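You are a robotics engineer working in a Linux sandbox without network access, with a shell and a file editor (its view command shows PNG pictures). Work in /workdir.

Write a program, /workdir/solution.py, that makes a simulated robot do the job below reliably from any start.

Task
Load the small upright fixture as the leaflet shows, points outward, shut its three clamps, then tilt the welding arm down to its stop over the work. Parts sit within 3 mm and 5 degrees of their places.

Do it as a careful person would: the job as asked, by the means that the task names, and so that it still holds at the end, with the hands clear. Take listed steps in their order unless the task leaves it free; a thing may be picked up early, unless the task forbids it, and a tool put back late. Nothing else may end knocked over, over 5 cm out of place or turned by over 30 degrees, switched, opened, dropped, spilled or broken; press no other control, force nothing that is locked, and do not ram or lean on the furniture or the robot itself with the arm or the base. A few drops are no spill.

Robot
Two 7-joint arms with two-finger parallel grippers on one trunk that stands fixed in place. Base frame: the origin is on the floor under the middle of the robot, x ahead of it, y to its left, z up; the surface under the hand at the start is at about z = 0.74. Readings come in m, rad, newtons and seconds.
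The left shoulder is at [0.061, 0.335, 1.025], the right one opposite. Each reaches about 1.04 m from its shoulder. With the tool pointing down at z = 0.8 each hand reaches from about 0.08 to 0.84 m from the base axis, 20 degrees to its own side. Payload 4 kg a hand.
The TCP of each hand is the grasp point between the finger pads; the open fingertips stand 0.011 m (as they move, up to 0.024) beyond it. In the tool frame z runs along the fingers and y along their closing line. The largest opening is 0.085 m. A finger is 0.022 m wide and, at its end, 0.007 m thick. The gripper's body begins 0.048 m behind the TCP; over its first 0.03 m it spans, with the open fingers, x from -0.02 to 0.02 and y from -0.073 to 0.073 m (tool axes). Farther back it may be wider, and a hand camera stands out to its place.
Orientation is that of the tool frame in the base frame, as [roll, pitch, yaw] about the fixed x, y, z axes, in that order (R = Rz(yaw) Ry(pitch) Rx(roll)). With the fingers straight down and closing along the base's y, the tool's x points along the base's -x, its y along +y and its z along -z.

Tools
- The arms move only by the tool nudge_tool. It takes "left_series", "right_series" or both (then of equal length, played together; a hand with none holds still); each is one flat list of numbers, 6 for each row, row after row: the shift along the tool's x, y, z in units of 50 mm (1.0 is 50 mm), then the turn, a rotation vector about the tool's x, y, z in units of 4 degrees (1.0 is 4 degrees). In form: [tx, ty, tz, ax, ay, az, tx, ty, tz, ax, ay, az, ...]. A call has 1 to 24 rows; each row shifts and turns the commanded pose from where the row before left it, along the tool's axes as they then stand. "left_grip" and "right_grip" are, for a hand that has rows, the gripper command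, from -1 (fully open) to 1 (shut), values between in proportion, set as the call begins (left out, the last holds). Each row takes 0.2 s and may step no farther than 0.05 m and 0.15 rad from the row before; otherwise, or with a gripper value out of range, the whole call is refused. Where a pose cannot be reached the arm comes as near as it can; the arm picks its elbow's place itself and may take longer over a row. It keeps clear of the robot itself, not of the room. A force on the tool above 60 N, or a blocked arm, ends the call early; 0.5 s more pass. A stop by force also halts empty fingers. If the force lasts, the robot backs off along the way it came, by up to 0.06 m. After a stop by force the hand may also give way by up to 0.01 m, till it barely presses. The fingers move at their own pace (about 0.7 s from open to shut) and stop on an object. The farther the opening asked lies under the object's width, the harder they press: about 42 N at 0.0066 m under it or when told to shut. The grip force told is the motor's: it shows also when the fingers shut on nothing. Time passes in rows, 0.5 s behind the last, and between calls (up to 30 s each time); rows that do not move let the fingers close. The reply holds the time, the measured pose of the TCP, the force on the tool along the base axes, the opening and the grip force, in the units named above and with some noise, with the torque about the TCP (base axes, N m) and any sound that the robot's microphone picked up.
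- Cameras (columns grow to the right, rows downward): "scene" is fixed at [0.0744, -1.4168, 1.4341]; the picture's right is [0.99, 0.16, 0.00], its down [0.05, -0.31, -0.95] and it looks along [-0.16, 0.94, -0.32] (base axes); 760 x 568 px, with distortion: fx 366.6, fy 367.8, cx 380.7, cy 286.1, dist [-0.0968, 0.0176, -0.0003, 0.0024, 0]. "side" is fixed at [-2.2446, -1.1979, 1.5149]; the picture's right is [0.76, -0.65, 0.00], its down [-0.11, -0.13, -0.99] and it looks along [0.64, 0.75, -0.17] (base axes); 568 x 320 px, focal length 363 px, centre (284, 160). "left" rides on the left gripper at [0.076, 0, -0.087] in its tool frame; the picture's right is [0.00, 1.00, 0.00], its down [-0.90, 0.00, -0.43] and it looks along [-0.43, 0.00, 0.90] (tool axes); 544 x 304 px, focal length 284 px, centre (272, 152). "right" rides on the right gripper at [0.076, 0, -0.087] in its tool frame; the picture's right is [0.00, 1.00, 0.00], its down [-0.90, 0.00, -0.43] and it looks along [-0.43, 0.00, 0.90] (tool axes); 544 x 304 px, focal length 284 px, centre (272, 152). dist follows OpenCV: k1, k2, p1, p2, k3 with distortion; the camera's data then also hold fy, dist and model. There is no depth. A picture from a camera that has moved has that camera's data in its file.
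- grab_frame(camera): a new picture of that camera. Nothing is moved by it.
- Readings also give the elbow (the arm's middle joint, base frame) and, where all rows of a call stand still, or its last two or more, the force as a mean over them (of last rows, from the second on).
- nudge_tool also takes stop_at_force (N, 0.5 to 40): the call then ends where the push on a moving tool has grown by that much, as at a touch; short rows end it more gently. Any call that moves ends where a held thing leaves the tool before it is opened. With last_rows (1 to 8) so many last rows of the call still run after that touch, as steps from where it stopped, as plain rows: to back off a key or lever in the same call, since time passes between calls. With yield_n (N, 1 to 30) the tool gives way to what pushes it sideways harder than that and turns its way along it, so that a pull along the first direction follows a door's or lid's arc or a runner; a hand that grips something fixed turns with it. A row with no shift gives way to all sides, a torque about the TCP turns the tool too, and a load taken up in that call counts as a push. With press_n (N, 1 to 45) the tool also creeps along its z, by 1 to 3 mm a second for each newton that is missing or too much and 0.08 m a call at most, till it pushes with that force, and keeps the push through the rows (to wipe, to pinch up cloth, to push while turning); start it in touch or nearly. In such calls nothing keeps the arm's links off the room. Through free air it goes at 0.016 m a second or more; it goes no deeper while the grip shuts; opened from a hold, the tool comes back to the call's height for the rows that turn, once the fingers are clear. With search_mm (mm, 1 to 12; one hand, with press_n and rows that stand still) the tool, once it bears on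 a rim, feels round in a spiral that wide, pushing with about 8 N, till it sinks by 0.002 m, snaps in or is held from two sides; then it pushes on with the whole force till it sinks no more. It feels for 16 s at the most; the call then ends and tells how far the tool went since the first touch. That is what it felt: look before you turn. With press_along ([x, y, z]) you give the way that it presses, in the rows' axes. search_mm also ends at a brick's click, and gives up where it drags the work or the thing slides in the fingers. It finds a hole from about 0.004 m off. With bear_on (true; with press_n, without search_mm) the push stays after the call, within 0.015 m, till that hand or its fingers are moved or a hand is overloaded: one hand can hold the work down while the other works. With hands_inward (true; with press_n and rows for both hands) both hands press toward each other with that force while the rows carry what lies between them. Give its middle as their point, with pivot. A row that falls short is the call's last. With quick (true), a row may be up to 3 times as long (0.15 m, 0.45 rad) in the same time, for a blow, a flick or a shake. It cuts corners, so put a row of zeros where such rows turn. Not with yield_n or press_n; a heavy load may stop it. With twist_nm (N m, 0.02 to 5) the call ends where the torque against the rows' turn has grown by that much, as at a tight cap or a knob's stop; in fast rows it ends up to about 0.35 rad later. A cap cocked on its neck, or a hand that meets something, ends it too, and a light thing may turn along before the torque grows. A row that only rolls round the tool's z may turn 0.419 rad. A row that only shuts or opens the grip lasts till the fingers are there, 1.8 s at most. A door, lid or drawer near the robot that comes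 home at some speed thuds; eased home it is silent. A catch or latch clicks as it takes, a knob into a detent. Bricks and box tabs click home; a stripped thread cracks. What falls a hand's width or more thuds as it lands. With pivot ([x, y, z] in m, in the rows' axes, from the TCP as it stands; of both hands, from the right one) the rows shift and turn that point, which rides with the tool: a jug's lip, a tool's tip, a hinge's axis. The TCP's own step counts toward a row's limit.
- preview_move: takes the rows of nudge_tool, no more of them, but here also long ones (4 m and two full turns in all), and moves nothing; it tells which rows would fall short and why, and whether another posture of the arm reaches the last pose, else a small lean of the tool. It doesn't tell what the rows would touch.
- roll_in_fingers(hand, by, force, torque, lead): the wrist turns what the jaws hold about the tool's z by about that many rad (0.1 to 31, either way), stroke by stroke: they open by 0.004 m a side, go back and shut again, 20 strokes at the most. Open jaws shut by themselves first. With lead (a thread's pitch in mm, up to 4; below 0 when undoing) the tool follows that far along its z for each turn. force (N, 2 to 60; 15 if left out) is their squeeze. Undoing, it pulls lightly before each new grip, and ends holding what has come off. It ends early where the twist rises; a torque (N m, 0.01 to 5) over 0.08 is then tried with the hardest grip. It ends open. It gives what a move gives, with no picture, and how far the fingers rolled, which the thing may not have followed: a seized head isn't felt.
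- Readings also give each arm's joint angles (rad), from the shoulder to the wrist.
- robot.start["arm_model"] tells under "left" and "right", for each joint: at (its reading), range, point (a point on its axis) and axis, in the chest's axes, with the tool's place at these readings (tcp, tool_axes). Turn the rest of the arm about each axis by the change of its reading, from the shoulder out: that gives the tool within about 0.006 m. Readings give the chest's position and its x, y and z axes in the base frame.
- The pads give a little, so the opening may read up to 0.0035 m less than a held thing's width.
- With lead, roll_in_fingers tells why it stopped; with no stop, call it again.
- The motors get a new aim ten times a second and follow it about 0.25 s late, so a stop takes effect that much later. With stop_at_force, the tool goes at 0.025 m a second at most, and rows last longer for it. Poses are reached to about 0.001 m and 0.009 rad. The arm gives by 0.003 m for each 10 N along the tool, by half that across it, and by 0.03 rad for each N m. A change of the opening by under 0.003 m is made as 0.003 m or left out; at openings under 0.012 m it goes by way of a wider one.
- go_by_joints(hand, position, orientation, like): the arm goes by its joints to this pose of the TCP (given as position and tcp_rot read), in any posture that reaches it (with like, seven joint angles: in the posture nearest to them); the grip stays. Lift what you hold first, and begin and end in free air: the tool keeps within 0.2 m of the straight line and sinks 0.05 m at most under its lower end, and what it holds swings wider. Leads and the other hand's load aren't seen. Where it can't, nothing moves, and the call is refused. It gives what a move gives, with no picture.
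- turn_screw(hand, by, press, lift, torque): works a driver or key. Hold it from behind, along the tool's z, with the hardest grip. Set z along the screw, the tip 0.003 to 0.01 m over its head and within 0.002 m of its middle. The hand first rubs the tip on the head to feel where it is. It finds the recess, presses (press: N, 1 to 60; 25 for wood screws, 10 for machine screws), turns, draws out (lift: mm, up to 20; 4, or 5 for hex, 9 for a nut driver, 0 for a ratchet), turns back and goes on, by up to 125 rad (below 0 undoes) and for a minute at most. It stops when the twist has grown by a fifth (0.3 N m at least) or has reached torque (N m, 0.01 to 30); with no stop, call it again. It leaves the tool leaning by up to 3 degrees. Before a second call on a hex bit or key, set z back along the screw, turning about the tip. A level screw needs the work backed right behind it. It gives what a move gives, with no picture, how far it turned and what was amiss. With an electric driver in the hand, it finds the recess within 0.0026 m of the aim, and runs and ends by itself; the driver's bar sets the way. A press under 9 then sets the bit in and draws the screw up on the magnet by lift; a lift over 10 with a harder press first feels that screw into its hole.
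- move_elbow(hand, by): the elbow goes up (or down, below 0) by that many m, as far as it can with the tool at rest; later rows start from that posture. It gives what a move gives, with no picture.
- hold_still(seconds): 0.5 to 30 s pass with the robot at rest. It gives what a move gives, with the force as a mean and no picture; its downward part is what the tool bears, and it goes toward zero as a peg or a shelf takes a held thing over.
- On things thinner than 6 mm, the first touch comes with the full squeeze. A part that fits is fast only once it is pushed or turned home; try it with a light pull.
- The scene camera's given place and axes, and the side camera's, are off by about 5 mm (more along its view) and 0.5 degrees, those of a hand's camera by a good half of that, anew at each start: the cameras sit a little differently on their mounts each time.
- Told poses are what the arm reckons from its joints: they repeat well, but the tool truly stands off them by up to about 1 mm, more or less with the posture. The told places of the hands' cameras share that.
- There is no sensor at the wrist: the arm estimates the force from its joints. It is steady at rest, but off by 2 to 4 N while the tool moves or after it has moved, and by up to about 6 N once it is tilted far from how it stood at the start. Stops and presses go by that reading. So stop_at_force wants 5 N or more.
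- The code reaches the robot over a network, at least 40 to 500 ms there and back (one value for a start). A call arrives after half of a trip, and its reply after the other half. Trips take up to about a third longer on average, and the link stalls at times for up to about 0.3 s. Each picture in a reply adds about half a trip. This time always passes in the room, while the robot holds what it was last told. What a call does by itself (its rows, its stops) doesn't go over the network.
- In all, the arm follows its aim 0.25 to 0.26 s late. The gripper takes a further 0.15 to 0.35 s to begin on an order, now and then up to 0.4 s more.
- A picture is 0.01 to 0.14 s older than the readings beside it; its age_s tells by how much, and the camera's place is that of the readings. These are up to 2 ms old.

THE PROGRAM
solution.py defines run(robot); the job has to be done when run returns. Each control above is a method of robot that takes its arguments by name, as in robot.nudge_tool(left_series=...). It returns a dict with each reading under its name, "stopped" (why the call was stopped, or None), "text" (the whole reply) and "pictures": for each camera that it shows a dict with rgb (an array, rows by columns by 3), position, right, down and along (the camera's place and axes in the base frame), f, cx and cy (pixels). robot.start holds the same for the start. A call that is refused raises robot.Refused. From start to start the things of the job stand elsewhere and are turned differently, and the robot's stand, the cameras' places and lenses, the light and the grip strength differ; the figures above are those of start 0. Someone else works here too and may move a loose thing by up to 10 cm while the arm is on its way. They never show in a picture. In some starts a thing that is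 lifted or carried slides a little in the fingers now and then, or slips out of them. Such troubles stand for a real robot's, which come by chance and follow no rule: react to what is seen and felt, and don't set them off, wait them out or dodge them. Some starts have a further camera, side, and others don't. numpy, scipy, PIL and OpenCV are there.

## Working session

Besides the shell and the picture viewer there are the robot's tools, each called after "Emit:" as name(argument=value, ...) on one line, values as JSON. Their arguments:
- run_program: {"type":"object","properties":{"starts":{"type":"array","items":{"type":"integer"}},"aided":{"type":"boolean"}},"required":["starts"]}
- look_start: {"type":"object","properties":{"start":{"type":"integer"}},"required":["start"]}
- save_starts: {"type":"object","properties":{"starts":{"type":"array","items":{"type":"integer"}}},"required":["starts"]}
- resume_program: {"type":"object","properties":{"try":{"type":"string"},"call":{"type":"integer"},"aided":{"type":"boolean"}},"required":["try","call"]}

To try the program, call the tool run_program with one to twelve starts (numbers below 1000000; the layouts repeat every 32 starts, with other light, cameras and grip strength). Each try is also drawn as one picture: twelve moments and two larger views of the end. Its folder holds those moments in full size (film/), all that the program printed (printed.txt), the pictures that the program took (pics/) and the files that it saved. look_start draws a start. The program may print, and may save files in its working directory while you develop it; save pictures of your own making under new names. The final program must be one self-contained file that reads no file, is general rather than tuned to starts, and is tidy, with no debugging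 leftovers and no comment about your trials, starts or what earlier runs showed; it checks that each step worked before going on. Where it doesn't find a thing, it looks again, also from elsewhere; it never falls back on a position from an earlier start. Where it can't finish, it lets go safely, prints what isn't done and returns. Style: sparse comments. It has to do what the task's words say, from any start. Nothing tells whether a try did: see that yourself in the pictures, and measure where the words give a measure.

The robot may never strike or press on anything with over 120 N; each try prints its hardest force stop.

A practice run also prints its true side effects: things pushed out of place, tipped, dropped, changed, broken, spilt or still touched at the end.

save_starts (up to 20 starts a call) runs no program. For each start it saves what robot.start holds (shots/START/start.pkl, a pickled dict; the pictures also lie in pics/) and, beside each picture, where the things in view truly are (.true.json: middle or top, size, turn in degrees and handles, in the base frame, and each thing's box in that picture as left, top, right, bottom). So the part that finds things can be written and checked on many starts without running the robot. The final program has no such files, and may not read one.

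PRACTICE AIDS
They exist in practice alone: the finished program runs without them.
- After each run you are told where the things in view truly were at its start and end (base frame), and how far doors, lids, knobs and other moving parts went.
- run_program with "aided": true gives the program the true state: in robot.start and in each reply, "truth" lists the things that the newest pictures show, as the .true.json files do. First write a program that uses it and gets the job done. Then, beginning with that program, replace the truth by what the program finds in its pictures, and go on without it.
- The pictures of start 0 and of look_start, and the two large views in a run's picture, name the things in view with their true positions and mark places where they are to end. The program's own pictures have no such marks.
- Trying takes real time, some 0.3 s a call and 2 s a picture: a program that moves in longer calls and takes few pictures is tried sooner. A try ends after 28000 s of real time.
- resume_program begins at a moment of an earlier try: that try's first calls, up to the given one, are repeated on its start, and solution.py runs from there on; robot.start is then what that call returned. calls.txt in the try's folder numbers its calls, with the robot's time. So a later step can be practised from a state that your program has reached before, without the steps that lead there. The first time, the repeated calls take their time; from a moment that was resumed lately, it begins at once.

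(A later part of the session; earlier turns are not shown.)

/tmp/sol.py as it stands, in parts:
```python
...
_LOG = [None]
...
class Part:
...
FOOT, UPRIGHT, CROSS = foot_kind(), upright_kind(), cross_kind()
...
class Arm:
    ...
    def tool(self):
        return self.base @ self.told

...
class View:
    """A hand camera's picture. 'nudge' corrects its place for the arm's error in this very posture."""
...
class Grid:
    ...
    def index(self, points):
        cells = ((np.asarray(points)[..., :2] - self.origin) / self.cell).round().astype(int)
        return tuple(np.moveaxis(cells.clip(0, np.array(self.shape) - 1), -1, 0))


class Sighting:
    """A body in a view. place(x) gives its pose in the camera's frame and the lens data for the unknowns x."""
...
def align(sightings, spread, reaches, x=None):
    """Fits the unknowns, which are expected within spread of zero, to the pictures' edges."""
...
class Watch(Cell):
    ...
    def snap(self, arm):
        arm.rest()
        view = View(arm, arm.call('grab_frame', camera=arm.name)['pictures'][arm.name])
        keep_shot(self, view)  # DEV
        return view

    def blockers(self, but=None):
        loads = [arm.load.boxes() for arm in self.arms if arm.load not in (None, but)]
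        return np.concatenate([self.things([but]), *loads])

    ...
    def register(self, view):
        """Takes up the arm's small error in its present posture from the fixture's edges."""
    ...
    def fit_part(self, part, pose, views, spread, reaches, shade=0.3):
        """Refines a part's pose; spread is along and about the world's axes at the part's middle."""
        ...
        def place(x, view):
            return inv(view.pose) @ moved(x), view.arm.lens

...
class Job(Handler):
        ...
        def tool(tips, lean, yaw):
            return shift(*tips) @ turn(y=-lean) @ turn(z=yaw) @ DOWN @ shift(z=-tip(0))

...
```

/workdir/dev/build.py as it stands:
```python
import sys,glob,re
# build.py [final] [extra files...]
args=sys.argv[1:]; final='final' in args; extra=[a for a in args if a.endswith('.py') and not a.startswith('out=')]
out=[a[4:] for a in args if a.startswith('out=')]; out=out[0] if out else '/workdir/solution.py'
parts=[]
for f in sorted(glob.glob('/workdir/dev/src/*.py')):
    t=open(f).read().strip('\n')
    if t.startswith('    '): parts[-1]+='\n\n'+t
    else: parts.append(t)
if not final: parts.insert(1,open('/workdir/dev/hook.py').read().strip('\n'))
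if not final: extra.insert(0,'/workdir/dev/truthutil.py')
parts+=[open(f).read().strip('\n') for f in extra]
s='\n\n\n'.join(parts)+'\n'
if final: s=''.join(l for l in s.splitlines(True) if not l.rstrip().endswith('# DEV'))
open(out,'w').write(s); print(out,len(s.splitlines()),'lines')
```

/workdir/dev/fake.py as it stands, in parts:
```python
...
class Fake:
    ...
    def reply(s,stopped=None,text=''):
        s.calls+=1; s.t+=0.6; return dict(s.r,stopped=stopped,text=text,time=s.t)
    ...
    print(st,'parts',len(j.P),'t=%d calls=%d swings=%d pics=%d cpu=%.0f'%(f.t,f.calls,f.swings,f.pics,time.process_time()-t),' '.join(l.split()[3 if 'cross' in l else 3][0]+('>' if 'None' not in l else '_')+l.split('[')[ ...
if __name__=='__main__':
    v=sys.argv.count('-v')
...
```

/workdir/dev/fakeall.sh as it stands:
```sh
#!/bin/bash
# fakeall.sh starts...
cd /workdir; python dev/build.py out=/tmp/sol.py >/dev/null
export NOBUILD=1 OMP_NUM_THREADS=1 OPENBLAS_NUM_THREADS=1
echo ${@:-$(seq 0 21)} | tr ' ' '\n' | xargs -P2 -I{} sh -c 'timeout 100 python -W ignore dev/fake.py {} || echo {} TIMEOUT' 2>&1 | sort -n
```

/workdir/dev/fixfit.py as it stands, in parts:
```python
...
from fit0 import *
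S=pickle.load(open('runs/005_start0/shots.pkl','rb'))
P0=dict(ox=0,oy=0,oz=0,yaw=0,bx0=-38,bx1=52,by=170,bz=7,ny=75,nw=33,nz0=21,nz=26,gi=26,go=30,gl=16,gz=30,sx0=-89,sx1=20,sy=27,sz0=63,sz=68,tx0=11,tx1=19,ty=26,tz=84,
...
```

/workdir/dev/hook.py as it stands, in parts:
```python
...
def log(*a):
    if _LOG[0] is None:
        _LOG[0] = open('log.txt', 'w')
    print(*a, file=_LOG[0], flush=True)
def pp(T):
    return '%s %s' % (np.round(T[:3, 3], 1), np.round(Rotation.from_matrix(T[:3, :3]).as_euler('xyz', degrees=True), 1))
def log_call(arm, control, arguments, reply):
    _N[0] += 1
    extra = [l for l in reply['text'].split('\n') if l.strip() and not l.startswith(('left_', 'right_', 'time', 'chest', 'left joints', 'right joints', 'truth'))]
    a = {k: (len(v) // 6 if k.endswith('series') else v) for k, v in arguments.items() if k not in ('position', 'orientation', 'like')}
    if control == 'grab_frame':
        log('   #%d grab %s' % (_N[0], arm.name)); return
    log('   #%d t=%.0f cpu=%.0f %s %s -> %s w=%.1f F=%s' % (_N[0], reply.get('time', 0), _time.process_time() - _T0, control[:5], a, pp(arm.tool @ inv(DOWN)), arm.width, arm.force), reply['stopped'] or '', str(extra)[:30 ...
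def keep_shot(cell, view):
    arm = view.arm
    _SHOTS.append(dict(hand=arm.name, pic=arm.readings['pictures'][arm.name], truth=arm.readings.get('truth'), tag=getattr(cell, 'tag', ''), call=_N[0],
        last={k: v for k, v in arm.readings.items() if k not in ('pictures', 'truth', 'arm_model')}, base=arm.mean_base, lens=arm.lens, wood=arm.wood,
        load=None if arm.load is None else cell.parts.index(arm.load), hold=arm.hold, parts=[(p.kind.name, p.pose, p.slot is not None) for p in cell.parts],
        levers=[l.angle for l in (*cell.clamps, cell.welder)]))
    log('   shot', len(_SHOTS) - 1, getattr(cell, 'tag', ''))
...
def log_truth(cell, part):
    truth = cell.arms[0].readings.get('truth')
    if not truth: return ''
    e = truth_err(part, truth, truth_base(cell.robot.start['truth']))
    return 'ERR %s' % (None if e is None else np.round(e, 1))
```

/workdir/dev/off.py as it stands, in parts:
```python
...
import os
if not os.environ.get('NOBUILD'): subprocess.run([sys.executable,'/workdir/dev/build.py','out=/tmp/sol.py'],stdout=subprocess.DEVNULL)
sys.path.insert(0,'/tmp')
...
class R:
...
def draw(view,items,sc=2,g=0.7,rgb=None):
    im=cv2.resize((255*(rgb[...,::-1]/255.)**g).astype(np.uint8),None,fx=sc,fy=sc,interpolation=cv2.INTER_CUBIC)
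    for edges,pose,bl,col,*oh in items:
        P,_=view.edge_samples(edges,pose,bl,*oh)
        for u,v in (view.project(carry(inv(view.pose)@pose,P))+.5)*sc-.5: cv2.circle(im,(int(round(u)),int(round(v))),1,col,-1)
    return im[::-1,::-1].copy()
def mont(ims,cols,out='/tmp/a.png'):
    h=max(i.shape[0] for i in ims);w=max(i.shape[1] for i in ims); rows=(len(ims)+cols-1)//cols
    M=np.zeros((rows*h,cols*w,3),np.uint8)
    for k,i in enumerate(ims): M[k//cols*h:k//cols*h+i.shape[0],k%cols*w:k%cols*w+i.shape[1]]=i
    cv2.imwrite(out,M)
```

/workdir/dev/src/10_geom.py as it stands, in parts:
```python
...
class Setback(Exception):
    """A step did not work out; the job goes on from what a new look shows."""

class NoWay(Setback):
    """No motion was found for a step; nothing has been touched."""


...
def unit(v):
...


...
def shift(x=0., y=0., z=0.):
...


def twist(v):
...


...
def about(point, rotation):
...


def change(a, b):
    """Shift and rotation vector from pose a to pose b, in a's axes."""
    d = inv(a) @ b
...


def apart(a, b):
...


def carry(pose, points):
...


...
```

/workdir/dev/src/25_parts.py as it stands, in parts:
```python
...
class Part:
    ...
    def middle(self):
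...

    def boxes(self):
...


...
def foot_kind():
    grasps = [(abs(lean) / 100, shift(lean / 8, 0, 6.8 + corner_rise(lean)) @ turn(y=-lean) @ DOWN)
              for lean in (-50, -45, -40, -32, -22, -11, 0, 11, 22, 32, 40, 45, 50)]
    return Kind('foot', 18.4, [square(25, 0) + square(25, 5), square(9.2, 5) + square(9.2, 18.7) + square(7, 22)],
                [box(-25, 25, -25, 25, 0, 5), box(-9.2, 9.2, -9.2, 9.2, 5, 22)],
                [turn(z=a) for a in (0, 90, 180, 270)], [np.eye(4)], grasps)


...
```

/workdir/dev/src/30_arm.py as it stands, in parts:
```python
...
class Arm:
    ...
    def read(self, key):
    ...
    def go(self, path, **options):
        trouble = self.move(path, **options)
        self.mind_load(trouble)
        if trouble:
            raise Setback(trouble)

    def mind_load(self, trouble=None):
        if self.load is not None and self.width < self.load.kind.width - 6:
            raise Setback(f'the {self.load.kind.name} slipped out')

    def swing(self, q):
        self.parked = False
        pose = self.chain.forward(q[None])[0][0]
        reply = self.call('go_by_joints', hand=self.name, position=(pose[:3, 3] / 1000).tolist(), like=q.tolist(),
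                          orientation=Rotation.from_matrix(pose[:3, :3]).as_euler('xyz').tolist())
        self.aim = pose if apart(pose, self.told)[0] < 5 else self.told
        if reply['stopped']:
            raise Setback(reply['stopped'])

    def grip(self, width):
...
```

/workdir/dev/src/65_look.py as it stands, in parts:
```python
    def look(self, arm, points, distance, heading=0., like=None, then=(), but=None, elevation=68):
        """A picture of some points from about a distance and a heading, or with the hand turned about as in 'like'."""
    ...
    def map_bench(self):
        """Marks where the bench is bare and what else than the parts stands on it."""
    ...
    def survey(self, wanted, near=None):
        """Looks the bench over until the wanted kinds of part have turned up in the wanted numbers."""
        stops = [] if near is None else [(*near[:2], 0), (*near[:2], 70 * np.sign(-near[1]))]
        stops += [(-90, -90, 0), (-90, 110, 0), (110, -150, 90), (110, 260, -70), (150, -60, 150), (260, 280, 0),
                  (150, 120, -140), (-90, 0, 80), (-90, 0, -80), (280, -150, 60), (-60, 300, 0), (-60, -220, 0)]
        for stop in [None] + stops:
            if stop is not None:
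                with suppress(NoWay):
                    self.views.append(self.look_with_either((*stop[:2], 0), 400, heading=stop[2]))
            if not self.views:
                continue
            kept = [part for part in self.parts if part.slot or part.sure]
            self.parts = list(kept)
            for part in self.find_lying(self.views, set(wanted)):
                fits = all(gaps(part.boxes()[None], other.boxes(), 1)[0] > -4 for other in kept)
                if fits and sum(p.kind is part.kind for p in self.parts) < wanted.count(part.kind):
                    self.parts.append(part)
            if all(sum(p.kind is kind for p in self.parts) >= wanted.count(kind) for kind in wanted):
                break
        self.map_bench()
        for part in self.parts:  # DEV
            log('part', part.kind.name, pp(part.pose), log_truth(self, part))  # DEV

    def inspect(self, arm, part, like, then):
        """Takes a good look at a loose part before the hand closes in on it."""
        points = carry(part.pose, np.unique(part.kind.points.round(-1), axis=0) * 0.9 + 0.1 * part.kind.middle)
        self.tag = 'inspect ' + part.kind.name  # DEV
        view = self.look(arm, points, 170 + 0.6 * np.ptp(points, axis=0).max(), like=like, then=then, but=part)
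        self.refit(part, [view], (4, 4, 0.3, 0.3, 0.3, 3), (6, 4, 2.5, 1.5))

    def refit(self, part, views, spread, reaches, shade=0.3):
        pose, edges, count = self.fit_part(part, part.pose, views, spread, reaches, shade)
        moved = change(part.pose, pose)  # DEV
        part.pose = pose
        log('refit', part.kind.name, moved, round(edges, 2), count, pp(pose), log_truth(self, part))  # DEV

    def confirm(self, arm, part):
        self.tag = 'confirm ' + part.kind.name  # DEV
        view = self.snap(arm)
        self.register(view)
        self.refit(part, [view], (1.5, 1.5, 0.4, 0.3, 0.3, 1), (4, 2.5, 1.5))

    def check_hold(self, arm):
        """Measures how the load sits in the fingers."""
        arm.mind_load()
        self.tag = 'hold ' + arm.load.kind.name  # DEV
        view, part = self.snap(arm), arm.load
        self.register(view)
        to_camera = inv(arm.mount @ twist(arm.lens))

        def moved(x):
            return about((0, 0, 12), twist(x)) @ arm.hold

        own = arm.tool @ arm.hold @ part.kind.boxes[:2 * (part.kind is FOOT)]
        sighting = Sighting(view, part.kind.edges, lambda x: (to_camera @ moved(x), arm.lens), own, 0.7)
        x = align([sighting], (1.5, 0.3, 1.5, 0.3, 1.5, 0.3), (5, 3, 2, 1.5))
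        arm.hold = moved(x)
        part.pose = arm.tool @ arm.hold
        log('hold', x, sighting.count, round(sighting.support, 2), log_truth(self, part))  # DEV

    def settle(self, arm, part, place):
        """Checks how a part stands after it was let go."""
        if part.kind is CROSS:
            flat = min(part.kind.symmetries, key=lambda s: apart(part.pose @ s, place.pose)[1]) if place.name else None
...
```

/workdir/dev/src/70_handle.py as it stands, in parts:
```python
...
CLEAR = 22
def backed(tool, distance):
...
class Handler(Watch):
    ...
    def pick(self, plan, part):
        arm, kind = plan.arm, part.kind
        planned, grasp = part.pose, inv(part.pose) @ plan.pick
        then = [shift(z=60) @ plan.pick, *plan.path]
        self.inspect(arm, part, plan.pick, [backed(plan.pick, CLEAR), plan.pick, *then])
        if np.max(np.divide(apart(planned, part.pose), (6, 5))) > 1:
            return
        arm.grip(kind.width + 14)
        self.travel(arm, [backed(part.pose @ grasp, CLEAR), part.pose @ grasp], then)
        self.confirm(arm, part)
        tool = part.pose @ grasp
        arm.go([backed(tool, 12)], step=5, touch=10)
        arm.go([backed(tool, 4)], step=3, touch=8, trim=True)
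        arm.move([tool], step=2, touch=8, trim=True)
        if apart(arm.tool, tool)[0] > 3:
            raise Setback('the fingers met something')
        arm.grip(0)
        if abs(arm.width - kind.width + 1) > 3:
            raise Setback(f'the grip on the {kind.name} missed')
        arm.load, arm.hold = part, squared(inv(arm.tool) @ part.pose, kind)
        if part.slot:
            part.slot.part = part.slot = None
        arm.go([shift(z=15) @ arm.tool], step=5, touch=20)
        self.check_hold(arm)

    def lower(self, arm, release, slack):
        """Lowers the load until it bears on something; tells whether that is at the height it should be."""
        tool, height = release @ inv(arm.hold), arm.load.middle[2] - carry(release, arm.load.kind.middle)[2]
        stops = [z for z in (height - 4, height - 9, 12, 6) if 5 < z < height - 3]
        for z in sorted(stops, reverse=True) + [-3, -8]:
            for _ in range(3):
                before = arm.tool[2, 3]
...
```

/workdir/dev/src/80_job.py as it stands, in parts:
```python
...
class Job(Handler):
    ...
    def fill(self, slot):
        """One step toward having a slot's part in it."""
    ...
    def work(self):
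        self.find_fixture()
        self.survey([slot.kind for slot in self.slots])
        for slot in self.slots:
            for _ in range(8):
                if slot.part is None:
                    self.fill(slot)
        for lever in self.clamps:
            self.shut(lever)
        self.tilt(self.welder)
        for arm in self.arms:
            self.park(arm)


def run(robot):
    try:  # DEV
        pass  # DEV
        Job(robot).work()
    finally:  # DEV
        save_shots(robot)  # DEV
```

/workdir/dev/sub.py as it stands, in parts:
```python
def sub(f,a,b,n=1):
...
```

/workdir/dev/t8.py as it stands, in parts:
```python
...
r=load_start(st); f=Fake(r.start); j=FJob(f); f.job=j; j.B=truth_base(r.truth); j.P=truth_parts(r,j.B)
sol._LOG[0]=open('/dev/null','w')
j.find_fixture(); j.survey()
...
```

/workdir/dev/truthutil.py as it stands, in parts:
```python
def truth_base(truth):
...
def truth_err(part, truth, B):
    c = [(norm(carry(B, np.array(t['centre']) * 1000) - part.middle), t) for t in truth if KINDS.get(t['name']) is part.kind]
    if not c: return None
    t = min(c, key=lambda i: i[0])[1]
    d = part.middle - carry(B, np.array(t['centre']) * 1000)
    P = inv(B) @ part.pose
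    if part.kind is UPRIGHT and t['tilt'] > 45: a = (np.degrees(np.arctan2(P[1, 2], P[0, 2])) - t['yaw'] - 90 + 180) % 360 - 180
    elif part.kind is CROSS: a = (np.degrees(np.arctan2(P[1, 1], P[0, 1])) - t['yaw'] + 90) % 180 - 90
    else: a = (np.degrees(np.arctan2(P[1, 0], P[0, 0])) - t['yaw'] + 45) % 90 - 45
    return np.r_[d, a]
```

```bash
cd /workdir; cut -c1-230 runs/009_start17/log.txt | grep -v "go_by"
```

```text
   #4 t=20 cpu=1 nudge {'left_series': 6} -> [-129.2   95.   332.9] [ -0.1  -3.7 -15.2] w=85.2 F=[0.7 0.8 0.5]  
   #5 t=21 cpu=1 hold_ {'seconds': 0.5} -> [-129.2   95.4  333.1] [ -0.1  -3.8 -15.2] w=85.2 F=[0.7 0.9 0.5]  
   #6 grab left
   shot 0 
   #10 t=38 cpu=1 hold_ {'seconds': 0.5} -> [ 26.4 272.7 332.9] [  0.2  -3.8 -75.2] w=85.2 F=[-0.5  0.9  0.9]  
   #11 grab left
   shot 1 
calibrate left [ 1.71 -2.15 -0.09 -0.   -0.03 -0.1 ] [ 0.22  1.95  6.18  0.05 -0.06 -0.09  0.3 ] [(357, 0.86), (233, 0.5), (400, 0.82), (233, 0.51), (282, 0.93), (233, 0.49)]
   #12 t=43 cpu=2 nudge {'left_series': 20} -> [-303.4  726.1  459.6] [ 0.1  0.1 34.9] w=85.2 F=[0.2 0.6 0.9]  
   #16 t=62 cpu=2 hold_ {'seconds': 0.5} -> [-142.7  -91.1  335.2] [-0.2 -4.2 14.9] w=85.2 F=[-1.2 -1.  -0.2]  
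   #17 grab right
   shot 2 
   #21 t=78 cpu=2 hold_ {'seconds': 0.5} -> [  24.1 -273.5  332.6] [-0.  -4.1 75.2] w=85.2 F=[-1.2 -0.2  0.9]  
   #22 grab right
   shot 3 
calibrate right [-0.64 -0.59  0.78 -0.03 -0.   -0.1 ] [ 1.46 -0.89 -0.05  0.22 -0.04 -0.14 -0.33] [(323, 0.84), (224, 0.39), (296, 0.79), (224, 0.36), (181, 0.7), (224, 0.39)]
   cand foot [-105.4 -192.2    0.2] [-0.  -0.  70.9] [(0.96, 0.89)] 163
   cand foot [ 150.6 -240.8    0. ] [-0.  -0.  71.3] [(0.93, 0.82)] 66
   cand upright [  1.9 294.2  12.3] [-38.3  89.9 -41.3] [(0.96, 0.51), (0.9, 0.45), (0.94, 0.45), (0.9, 0.42), (0.92, 0.48), (0.87, 0.42), (0.95, 0.5), (0.95, 0.4)] 196
   cand upright [-84.2 196.3  12. ] [-12.   89.9  -6.4] [(0.98, 0.65), (0.93, 0.54), (0.94, 0.57), (0.92, 0.54), (0.95, 0.58), (0.92, 0.58), (0.97, 0.62), (0.96, 0.52)] 250
   cand cross tube [-124.8   94.9   10. ] [   0.     0.  -179.6] [(0.94, 0.7)] 209
   cand cross tube [119.  290.7  10. ] [ 0.   0.  88.6] [(0.78, 0.37)] 121
   cand cross tube [ 64.5 293.   10.1] [ -0.   -0.  -91.5] [(0.84, 0.43)] 153
clutter [(array([412., 104.]), array([26., 10.])), (array([ 406., -115.]), array([27., 16.])), (array([322., 445.]), array([27., 50.])), (array([102., 442.]), array([16., 16.])), (array([101., 377.]), array([15., 15.])), (array([-
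part foot [-105.4 -192.2    0.2] [-0.  -0.  70.9] ERR [ 0.6 -0.2  0.2  0.9]
part foot [ 150.6 -240.8    0. ] [-0.  -0.  71.3] ERR [-0.4  0.2  0.   0.3]
part upright [-84.2 196.3  12. ] [-12.   89.9  -6.4] ERR [-0.2  0.3  0.1 -0.4]
part cross tube [-124.8   94.9   10. ] [   0.     0.  -179.6] ERR [ 0.2 -0.1 -0.  -0.6]
part upright [  1.9 294.2  12.3] [-38.3  89.9 -41.3] ERR [ 0.3 -0.6  0.3  0. ]
PICK right foot left right foot 3.26 [-116.1 -188.5   31.7] [ -0.   45.  160.9]
   #23 t=87 cpu=6 nudge {'right_series': 17} -> [-308.  -633.2  461. ] [ -0.3   0.1 -35.3] w=85.2 F=[-0.1 -0.9  0.5]  
   #28 t=101 cpu=7 hold_ {'seconds': 0.5} -> [-154.5 -178.6   88.5] [  0.2  37.8 161.2] w=85.2 F=[0.1 1.5 0.3]  
   #29 grab left
   shot 4 inspect foot
register [ 0.34 -0.23  0.11  0.01  0.05  0.02] 259 0.75
refit foot [-0.47  0.78 -0.11  0.01  0.01 -0.75] 1.0 69 [-106.3 -192.4    0.1] [ 0.   0.  70.1] ERR [-0.3 -0.4  0.1  0.1]
   #30 t=103 cpu=7 nudge {'left_series': 5, 'left_grip': 0.23764705882352943} -> [-154.3 -179.    88.4] [  0.3  37.8 161.2] w=32.4 F=[ 0.4  1.5 -0. ]  
   #31 t=106 cpu=7 nudge {'left_series': 5, 'stop_at_force': 16} -> [-131.5 -183.    47.5] [  0.4  44.8 160.4] w=32.4 F=[-0.8  1.   0.6]  
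   #32 t=107 cpu=7 hold_ {'seconds': 0.5} -> [-131.3 -183.1   47.5] [  0.4  44.8 160.4] w=32.4 F=[-0.9  1.2  0.6]  
   #33 grab left
   shot 5 confirm foot
register [ 0.65  0.   -0.9  -0.03  0.04  0.04] 246 0.79
refit foot [-0.09  0.44 -0.14  0.02  0.02  0.04] 1.0 59 [-106.7 -192.3   -0.1] [ 0.   0.  70.2] ERR [-0.7 -0.3 -0.1  0.2]
   #34 t=108 cpu=7 nudge {'left_series': 3, 'stop_at_force': 10} -> [-124.7 -185.8   40. ] [ -0.   45.  160.3] w=32.4 F=[-0.6  1.5  0.6]  
   #35 t=110 cpu=7 nudge {'left_series': 3, 'stop_at_force': 8} -> [-120.5 -187.6   34.1] [ -0.   45.  160.3] w=32.4 F=[-0.2  1.3  0.7]  
   #36 t=111 cpu=7 nudge {'left_series': 3, 'stop_at_force': 8} -> [-117.3 -188.8   32. ] [ -0.   45.  160.3] w=32.4 F=[-0.3  1.4  0.7]  
   #37 t=113 cpu=7 nudge {'left_series': 5, 'left_grip': 1.0} -> [-117.3 -188.9   32. ] [  0.1  45.  160.3] w=18.3 F=[0.1 1.6 0.9]  
   #38 t=114 cpu=7 nudge {'left_series': 4, 'stop_at_force': 20} -> [-116.7 -189.2   47.6] [ -0.   45.  160.2] w=18.3 F=[-0.5  0.7 -1.8]  
   #39 t=115 cpu=7 hold_ {'seconds': 0.5} -> [-116.7 -189.2   47.8] [ -0.   45.  160.3] w=18.3 F=[-0.5  0.5 -2. ]  
   #40 grab left
   shot 6 hold foot
register [ 0.44 -0.24 -0.67 -0.02  0.05  0.07] 277 0.67
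hold [ 0.62  0.    0.51 -0.01  0.26  0.01] 27 1.0 ERR [ 1.   0.8 -0.3  0.2]
PUT right foot left right foot 1.53 [  0.  -75.2  29.8] [ 0.  0. 90.]
   #41 t=118 cpu=7 nudge {'left_series': 10} -> [-72.2 -78.   84.4] [ -0.4  44.6 179.5] w=18.3 F=[-0.7  0.5 -0.7]  
   #42 t=119 cpu=7 hold_ {'seconds': 0.5} -> [-72.3 -78.2  84.5] [ -0.4  44.6 179.5] w=18.3 F=[-0.5  0.4 -0.6]  
   #43 grab left
   shot 7 hold foot
register [ 0.72 -0.04  0.76 -0.02 -0.07 -0.02] 629 0.84
hold [ 0.11 -0.05 -0.13  0.03  0.14  0.  ] 27 1.0 ERR [ 0.9  0.8 -0.7 -0.1]
   #44 t=123 cpu=7 nudge {'left_series': 13, 'stop_at_force': 10} -> [-11.8 -76.   71.2] [   0.1   44.6 -179.9] w=18.3 F=[-0.1  0.5 -0.7]  
   #45 t=124 cpu=7 hold_ {'seconds': 0.5} -> [-11.5 -75.9  70.7] [   0.1   44.6 -179.9] w=18.3 F=[-0.2  0.4 -0.5]  
   #46 grab left
   shot 8 hold foot
register [ 0.38 -0.7   1.27 -0.1   0.    0.04] 389 0.88
hold [ 0.44 -0.01 -0.76  0.03  0.04 -0.04] 28 1.0 ERR [ 1.8  0.3 -0.6 -0.1]
   #47 t=125 cpu=8 nudge {'left_series': 1, 'stop_at_force': 10} -> [-12.  -75.7  70.1] [   0.2   44.5 -180. ] w=18.3 F=[-0.4  0.4 -0.6]  
   #48 t=126 cpu=8 nudge {'left_series': 2, 'stop_at_force': 7} -> [-11.4 -75.4  67.3] [   0.2   44.5 -180. ] w=18.3 F=[-0.3  0.4 -0.2]  
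   #49 t=127 cpu=8 nudge {'left_series': 1, 'stop_at_force': 7} -> [-12.  -75.5  66. ] [ -0.5  44.8 179.6] w=18.3 F=[-0.6 -0.8 -0.6]  
   #50 t=128 cpu=8 nudge {'left_series': 5, 'stop_at_force': 7} -> [-10.7 -74.6  60.5] [   0.1   44.7 -179.9] w=18.3 F=[-1.39  3.    4.1 ]  
   #51 t=130 cpu=8 nudge {'left_series': 4, 'stop_at_force': 7} -> [-10.8 -74.6  60.4] [   0.1   44.9 -179.9] w=18.3 F=[-1.09  1.3   1.7 ] stopped in row 4 (left hand): the force on the tool changed by as much as was asked; the co
lowered to -0.42
   #52 t=132 cpu=8 nudge {'left_series': 5, 'left_grip': 0.3788235294117648} -> [-10.8 -74.8  60.5] [   0.1   44.4 -179.9] w=26.7 F=[-1.2  0.3  1.3]  
   #53 t=135 cpu=8 nudge {'left_series': 15, 'stop_at_force': 12} -> [-70.5 -78.2  83.1] [   0.2   43.9 -179.7] w=26.7 F=[0.1 0.1 0.1]  
   #54 t=136 cpu=8 hold_ {'seconds': 0.5} -> [-70.2 -78.1  82.7] [   0.1   43.9 -179.9] w=26.7 F=[ 0.1  0.2 -0.1]  
   #55 grab left
   shot 9 settle foot
register [ 0.48 -0.15  0.78  0.   -0.04  0.  ] 667 0.84
refit foot [-1.04  1.27  0.6  -0.76  0.23 -0.08] 0.92 78 [ -0.2 -75.6  30. ] [-1.1  0.3 90.1] ERR [-0.4 -0.5  0.   0.1]
PICK left foot right left foot 4.04 [ 147.  -251.5   31.5] [ -0.  -45.   71.3]
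   #56 t=140 cpu=9 nudge {'left_series': 5} -> [-104.5  -78.2  144.6] [   0.1   43.5 -179.7] w=26.7 F=[-0.9  0.9  0.5]  
   #63 t=156 cpu=9 hold_ {'seconds': 0.5} -> [ 122.1 -309.    63.7] [  0.1 -51.9  71.1] w=85.2 F=[-1.41 -2.99  0.6 ]  
   #64 grab right
   shot 10 inspect foot
register [ 1.26 -0.33 -0.71  0.04  0.15 -0.04] 192 0.75
refit foot [ 1.15 -0.22 -0.03  0.02 -0.08  0.48] 0.86 57 [ 151.2 -239.8   -0. ] [ 0.  -0.1 71.8] ERR [ 0.2  1.2 -0.   0.8]
   #65 t=158 cpu=9 nudge {'right_series': 5, 'right_grip': 0.23764705882352943} -> [ 120.5 -309.3   63.6] [  0.1 -51.9  71.3] w=32.7 F=[-1.4 -3.2  0.7]  
   #66 t=161 cpu=9 nudge {'right_series': 6, 'stop_at_force': 16} -> [ 142.1 -265.5   47.2] [  0.3 -45.   71.5] w=32.7 F=[-0.7 -2.5  0.5]  
   #67 t=162 cpu=9 hold_ {'seconds': 0.5} -> [ 143.2 -265.5   47. ] [  0.3 -45.   71.4] w=32.7 F=[-2.3 -3.   0.8]  
   #68 grab right
   shot 11 confirm foot
register [-0.02 -0.44  0.09 -0.02  0.04 -0.  ] 231 0.54
refit foot [ 0.73 -1.71  0.05 -0.02  0.01  0.26] 0.69 70 [ 153.  -239.6    0. ] [-0.  -0.1 72. ] ERR [2.  1.4 0.  1. ]
   #69 t=163 cpu=9 nudge {'right_series': 2, 'stop_at_force': 10} -> [ 147.1 -258.7   39.3] [  0.3 -45.1  71.9] w=32.7 F=[-0.71 -2.4   1.1 ]  
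   #70 t=164 cpu=9 nudge {'right_series': 3, 'stop_at_force': 8} -> [ 147.9 -252.4   34.8] [  0.3 -45.1  71.7] w=32.7 F=[-0.71 -2.5   1.8 ]  
   #71 t=166 cpu=9 nudge {'right_series': 3, 'stop_at_force': 8} -> [ 150.  -250.4   31.6] [ -0.6 -44.9  72.5] w=32.7 F=[-2.61 -2.49  2.3 ]  
   #72 t=168 cpu=9 nudge {'right_series': 5, 'right_grip': 1.0} -> [ 149.9 -250.4   31.9] [ -0.5 -44.9  72.4] w=18.3 F=[-2.31 -1.59  2.9 ]  
   #73 t=169 cpu=9 nudge {'right_series': 4, 'stop_at_force': 20} -> [ 149.5 -250.8   46.6] [ -0.5 -44.8  72.5] w=18.3 F=[-0.11 -2.   -1.8 ]  
   #74 t=170 cpu=9 hold_ {'seconds': 0.5} -> [ 149.6 -250.7   47.1] [ -0.5 -44.8  72.5] w=18.3 F=[-0.21 -2.3  -2.3 ]  
   #75 grab right
   shot 12 hold foot
register [-0.17 -0.62  0.13  0.03  0.04  0.  ] 266 0.53
hold [-1.47 -0.   -0.71 -0.01  0.27  0.01] 56 0.16 ERR [ 0.4  2.2 11.4  1.1]
PUT left foot right left foot 2.29 [ 0.  75.2 29.8] [0. 0. 0.]
   #76 t=174 cpu=10 nudge {'right_series': 10} -> [ 149.8 -250.8  216.3] [ -0.5 -44.8  72.5] w=18.3 F=[-1.11 -2.1  -0.6 ]  
   #77 t=180 cpu=10 nudge {'right_series': 24, 'stop_at_force': 16} -> [  54.3 -138.1  217.5] [ -0.7 -44.9  48.4] w=0.0 F=[-2.31 -2.29  0.7 ] stopped in row 15 (right hand): the held thing left the tool; the commanded pose is now 
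```

View /workdir/runs/009_start17/film.png

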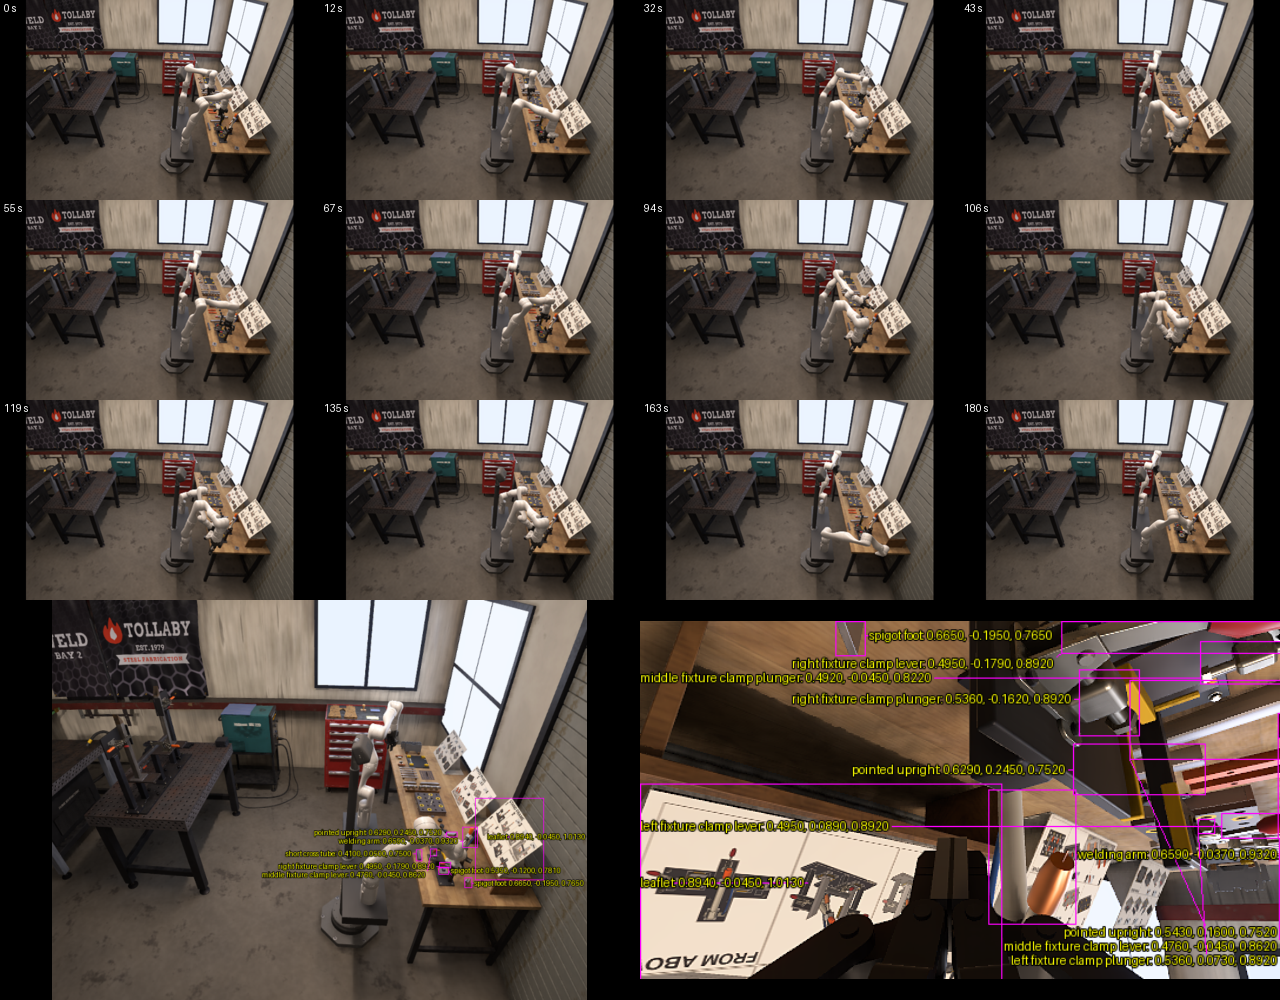

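```bash
cd /workdir && cat > dev/show.py <<'E'
# show.py run cols scale shot...   (overlay of the model as it stood when the shot was taken)
import sys; sys.path.insert(0,'/workdir/dev')
import warnings; warnings.simplefilter('ignore')
from off import *
import off
KN={k.name:k for k in (FOOT,UPRIGHT,CROSS)}
def open_run(run):
    d=glob.glob(f'/workdir/runs/{int(run):03d}_*')[0] if str(run).isdigit() else run
    r=R(); r.start,shots=pickle.load(open(d+'/shots.pkl','rb')); return r,shots
def restore(r,sh):
    j=Job(r); arm=j.arms[sh['hand']=='left']; arm.readings.update(sh['last']); arm.readings['truth']=sh['truth']
    for a in j.arms: a.base=a.mean_base=sh['base']; a.wood=sh['wood']
    arm.lens=sh['lens']; arm.calibrated=True; j.arms_in_use=list(j.arms)
    for n,p,s in sh['parts']:
        q=Part(KN[n],p); q.slot=s or None; j.parts.append(q)
    if sh['load'] is not None: arm.load=j.parts[sh['load']]; arm.hold=sh['hold']
    for l,a in zip((*j.clamps,j.welder),sh['levers']): l.angle=a
    return j,arm,View(arm,sh['pic'])
if __name__=='__main__':
    r,shots=open_run(sys.argv[1]); ims=[]; sol._LOG[0]=open('/dev/null','w')
    for k in sys.argv[4:]:
        sh=shots[int(k.rstrip('p'))]; j,arm,v=restore(r,sh); j.register(v)
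        if arm.load: arm.load.pose=arm.tool@arm.hold
        items=[] if k.endswith('p') else [(p.kind.edges,p.pose,j.blockers(p),(0,255,0)) for p in j.parts]
        im=draw(v,items,float(sys.argv[3]),rgb=sh['pic']['rgb']); cv2.putText(im,k+' '+sh['tag'],(4,14),0,0.5,(0,255,255),1); ims.append(im)
    mont(ims,int(sys.argv[2]))
E
python dev/show.py 9 3 1 5 6 8 9 10 11 12 12p
```

```text
(no output)
```

View /tmp/a.png

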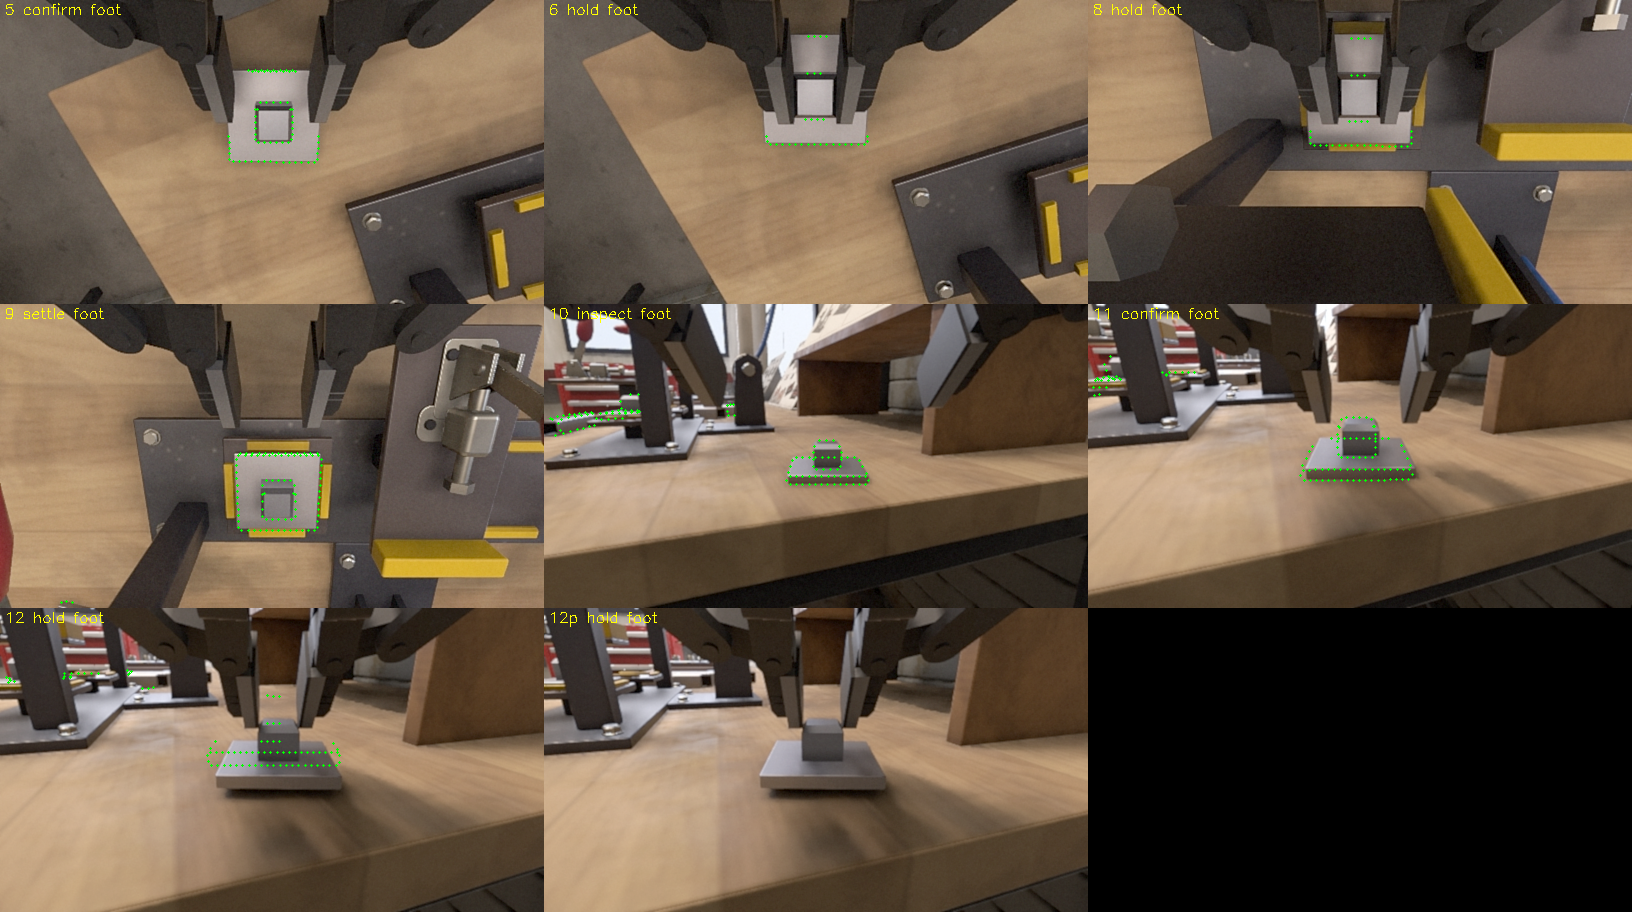

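```bash
cd /workdir && python - <<'E'
import sys; sys.path.insert(0,'dev')
from sub import sub
sub('25_parts.py',"grasps = [(abs(lean) / 100, shift(lean / 8","grasps = [(max(-lean, 2.5 * lean) / 100, shift(lean / 8")
sub('dev/hook.py',"reply['stopped'] or '', str(extra)","(reply['stopped'] or '')[:90], load_err(arm), str(extra)")
open('dev/hook.py','a').write('''def load_err(arm):
    truth = arm.readings.get('truth')
    if not truth or arm.load is None: return ''
    e = truth_err(arm.load, truth, truth_base(arm.robot.start['truth']))
    return 'LOAD %s' % (None if e is None else np.round(e, 1))
''')
sub('dev/truthutil.py',"return np.r_[d, a]","return np.r_[d, a, t['tilt']]")
s=open('dev/src/65_look.py').read()
a=s.index('    def inspect')
s=s[:a]+'''    def inspect(self, arm, part, like, then):
        """Takes a good look at a loose part before the hand closes in on it."""
        points = carry(part.pose, np.unique(part.kind.points.round(-1), axis=0) * 0.9 + 0.1 * part.kind.middle)
        self.tag = 'inspect ' + part.kind.name  # DEV
        view = self.look(arm, points, 170 + 0.6 * np.ptp(points, axis=0).max(), like=like, then=then, but=part)
        self.refit(part, [view], (4, 4, 0.3, 0.3, 0.3, 3), (6, 4, 2.5, 1.5))

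    def refit(self, part, views, spread, reaches, shade=0.3):
        pose, edges, count = self.fit_part(part, part.pose, views, spread, reaches, shade)
        moved = change(part.pose, pose)  # DEV
        part.pose = pose
        log('refit', part.kind.name, moved, round(edges, 2), count, pp(pose), log_truth(self, part))  # DEV
        if edges < 0.35 and count > 20:
            raise Lost(part)

    def confirm(self, arm, part):
        self.tag = 'confirm ' + part.kind.name  # DEV
        view = self.snap(arm)
        self.register(view)
        self.refit(part, [view], (1.5, 1.5, 0.4, 0.3, 0.3, 1), (4, 2.5, 1.5))

    def check_hold(self, arm):
        """Measures how the load sits in the fingers."""
        arm.mind_load()
        self.tag = 'hold ' + arm.load.kind.name  # DEV
        view, part = self.snap(arm), arm.load
        self.register(view)
        to_camera = inv(arm.mount @ twist(arm.lens))

        def moved(x):
            return about((0, 0, 12), twist(x)) @ hold

        down, fits = unit(-arm.tool[2, :3] * (1, 0, 1)), []
        for slide in range(0, 25, 4):
            hold = shift(*down * slide) @ arm.hold
            own = arm.tool @ hold @ part.kind.boxes[:2 * (part.kind is FOOT)]
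            sighting = Sighting(view, part.kind.edges, lambda x: (to_camera @ moved(x), arm.lens), own, 0.7)
            x = align([sighting], (1.5, 0.3, 1.5, 0.3, 1.5, 0.3), (5, 3, 2, 1.5))
            fits.append((sighting.support - 0.1 * bool(slide), moved(x), sighting.count))
        _, hold, count = max(fits, key=lambda fit: fit[0])
        log('hold', change(arm.hold, hold), count, [round(f[0], 2) for f in fits])  # DEV
        arm.hold = hold
        part.pose = arm.tool @ arm.hold
        log('    ', log_truth(self, part))  # DEV

    def settle(self, arm, part, place):
        """Checks how a part stands after it was let go."""
        if part.kind is CROSS and place.name:
            part.pose = shift(part.middle[0] + 1.5, part.middle[1], place.pose[2, 3])
        self.tag = 'settle ' + part.kind.name  # DEV
        view = self.snap(arm)
        self.register(view)
        self.refit(part, [view], (2, 2, 1, 1, 1, 2), (5, 3, 2, 1.5), 0.7)
        part.sure = True
        if place.name:
            part.slot, place.part = place, part
'''
open('dev/src/65_look.py','w').write(s)
sub('10_geom.py',"class NoWay",'''class Lost(Setback):
    """A part is not where it was thought to be."""

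    def __init__(self, part, how='is not where it was'):
        super().__init__(f'the {part.kind.name} {how}')
        self.part = part


class NoWay''')
sub('30_arm.py',"""            raise Setback(f'the {self.load.kind.name} slipped out')""","""            part, self.load = self.load, None
            raise Lost(part, 'slipped out')""")
sub('30_arm.py',"mind_load(self, trouble=None)","mind_load(self)")
sub('30_arm.py',"mind_load(trouble)","mind_load()")
sub('70_handle.py',"mind_load(trouble)","mind_load()")
sub('30_arm.py',"""        if reply['stopped']:
            raise Setback(reply['stopped'])""","""        self.mind_load()
        if reply['stopped']:
            raise Setback(reply['stopped'])""")
sub('70_handle.py',"""        self.check_hold(arm)

    def lower""","""        self.check_hold(arm)
        if apart(arm.hold, inv(grasp))[0] > 5:
            self.lower(arm, planned, 3)
            arm.load = None
            arm.grip(kind.width + 14)
            arm.go([backed(arm.tool, CLEAR)], step=5, touch=12)

    def lower""")
s=open('dev/src/80_job.py').read()
a=s.index("        for slot in self.slots:\n            for _ in range(8)"); b=s.index("        for lever in self.clamps:")
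s=s[:a]+'''        for slot in self.slots:
            for _ in range(14):
                try:
                    if slot.part is None:
                        self.fill(slot)
                except Lost as lost:
                    log('SETBACK', lost)  # DEV
                    self.parts.remove(lost.part)
                    self.views = []
                    for part in self.parts:
                        part.sure = True
                    self.tag = 'search'  # DEV
                    self.survey([slot.kind for slot in self.slots], lost.part.middle)
                except Setback as setback:
                    log('SETBACK', setback)  # DEV
                    if 'not found' in str(setback):  # DEV
                        return  # DEV
'''+s[b:]
open('dev/src/80_job.py','w').write(s)
sub('65_look.py',"""(150, 120, -140), (-90, 0, 80), (-90, 0, -80), (280, -150, 60), (-60, 300, 0), (-60, -220, 0)]""","""(150, 120, -140), (-90, 0, 80), (-90, 0, -80), (280, -150, 60), (-60, 300, 0), (-60, -220, 0)]
        stops = stops[:3]  # DEV""")
sub('65_look.py',"""        self.map_bench()
        for part""","""        if self.free is None:
            self.map_bench()
        for part""")
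sub('dev/hook.py',"load=None if arm.load is None","load=None if arm.load not in cell.parts")
E
python dev/build.py; dev/fakeall.sh 17 14
```

```text
/workdir/solution.py 1688 lines
14 parts 5 t=619 calls=265 swings=73 pics=58 cpu=31 l>3.23 r_7.48 r>3.87 l_6.08 r>2.45 l_6.38 l>1.63 l>3.23 
17 parts 5 t=515 calls=219 swings=43 pics=53 cpu=23 l>3.26 r>4.27 l_6.57 l>1.56 l_4.45 l>1.61 l>2.66 
```

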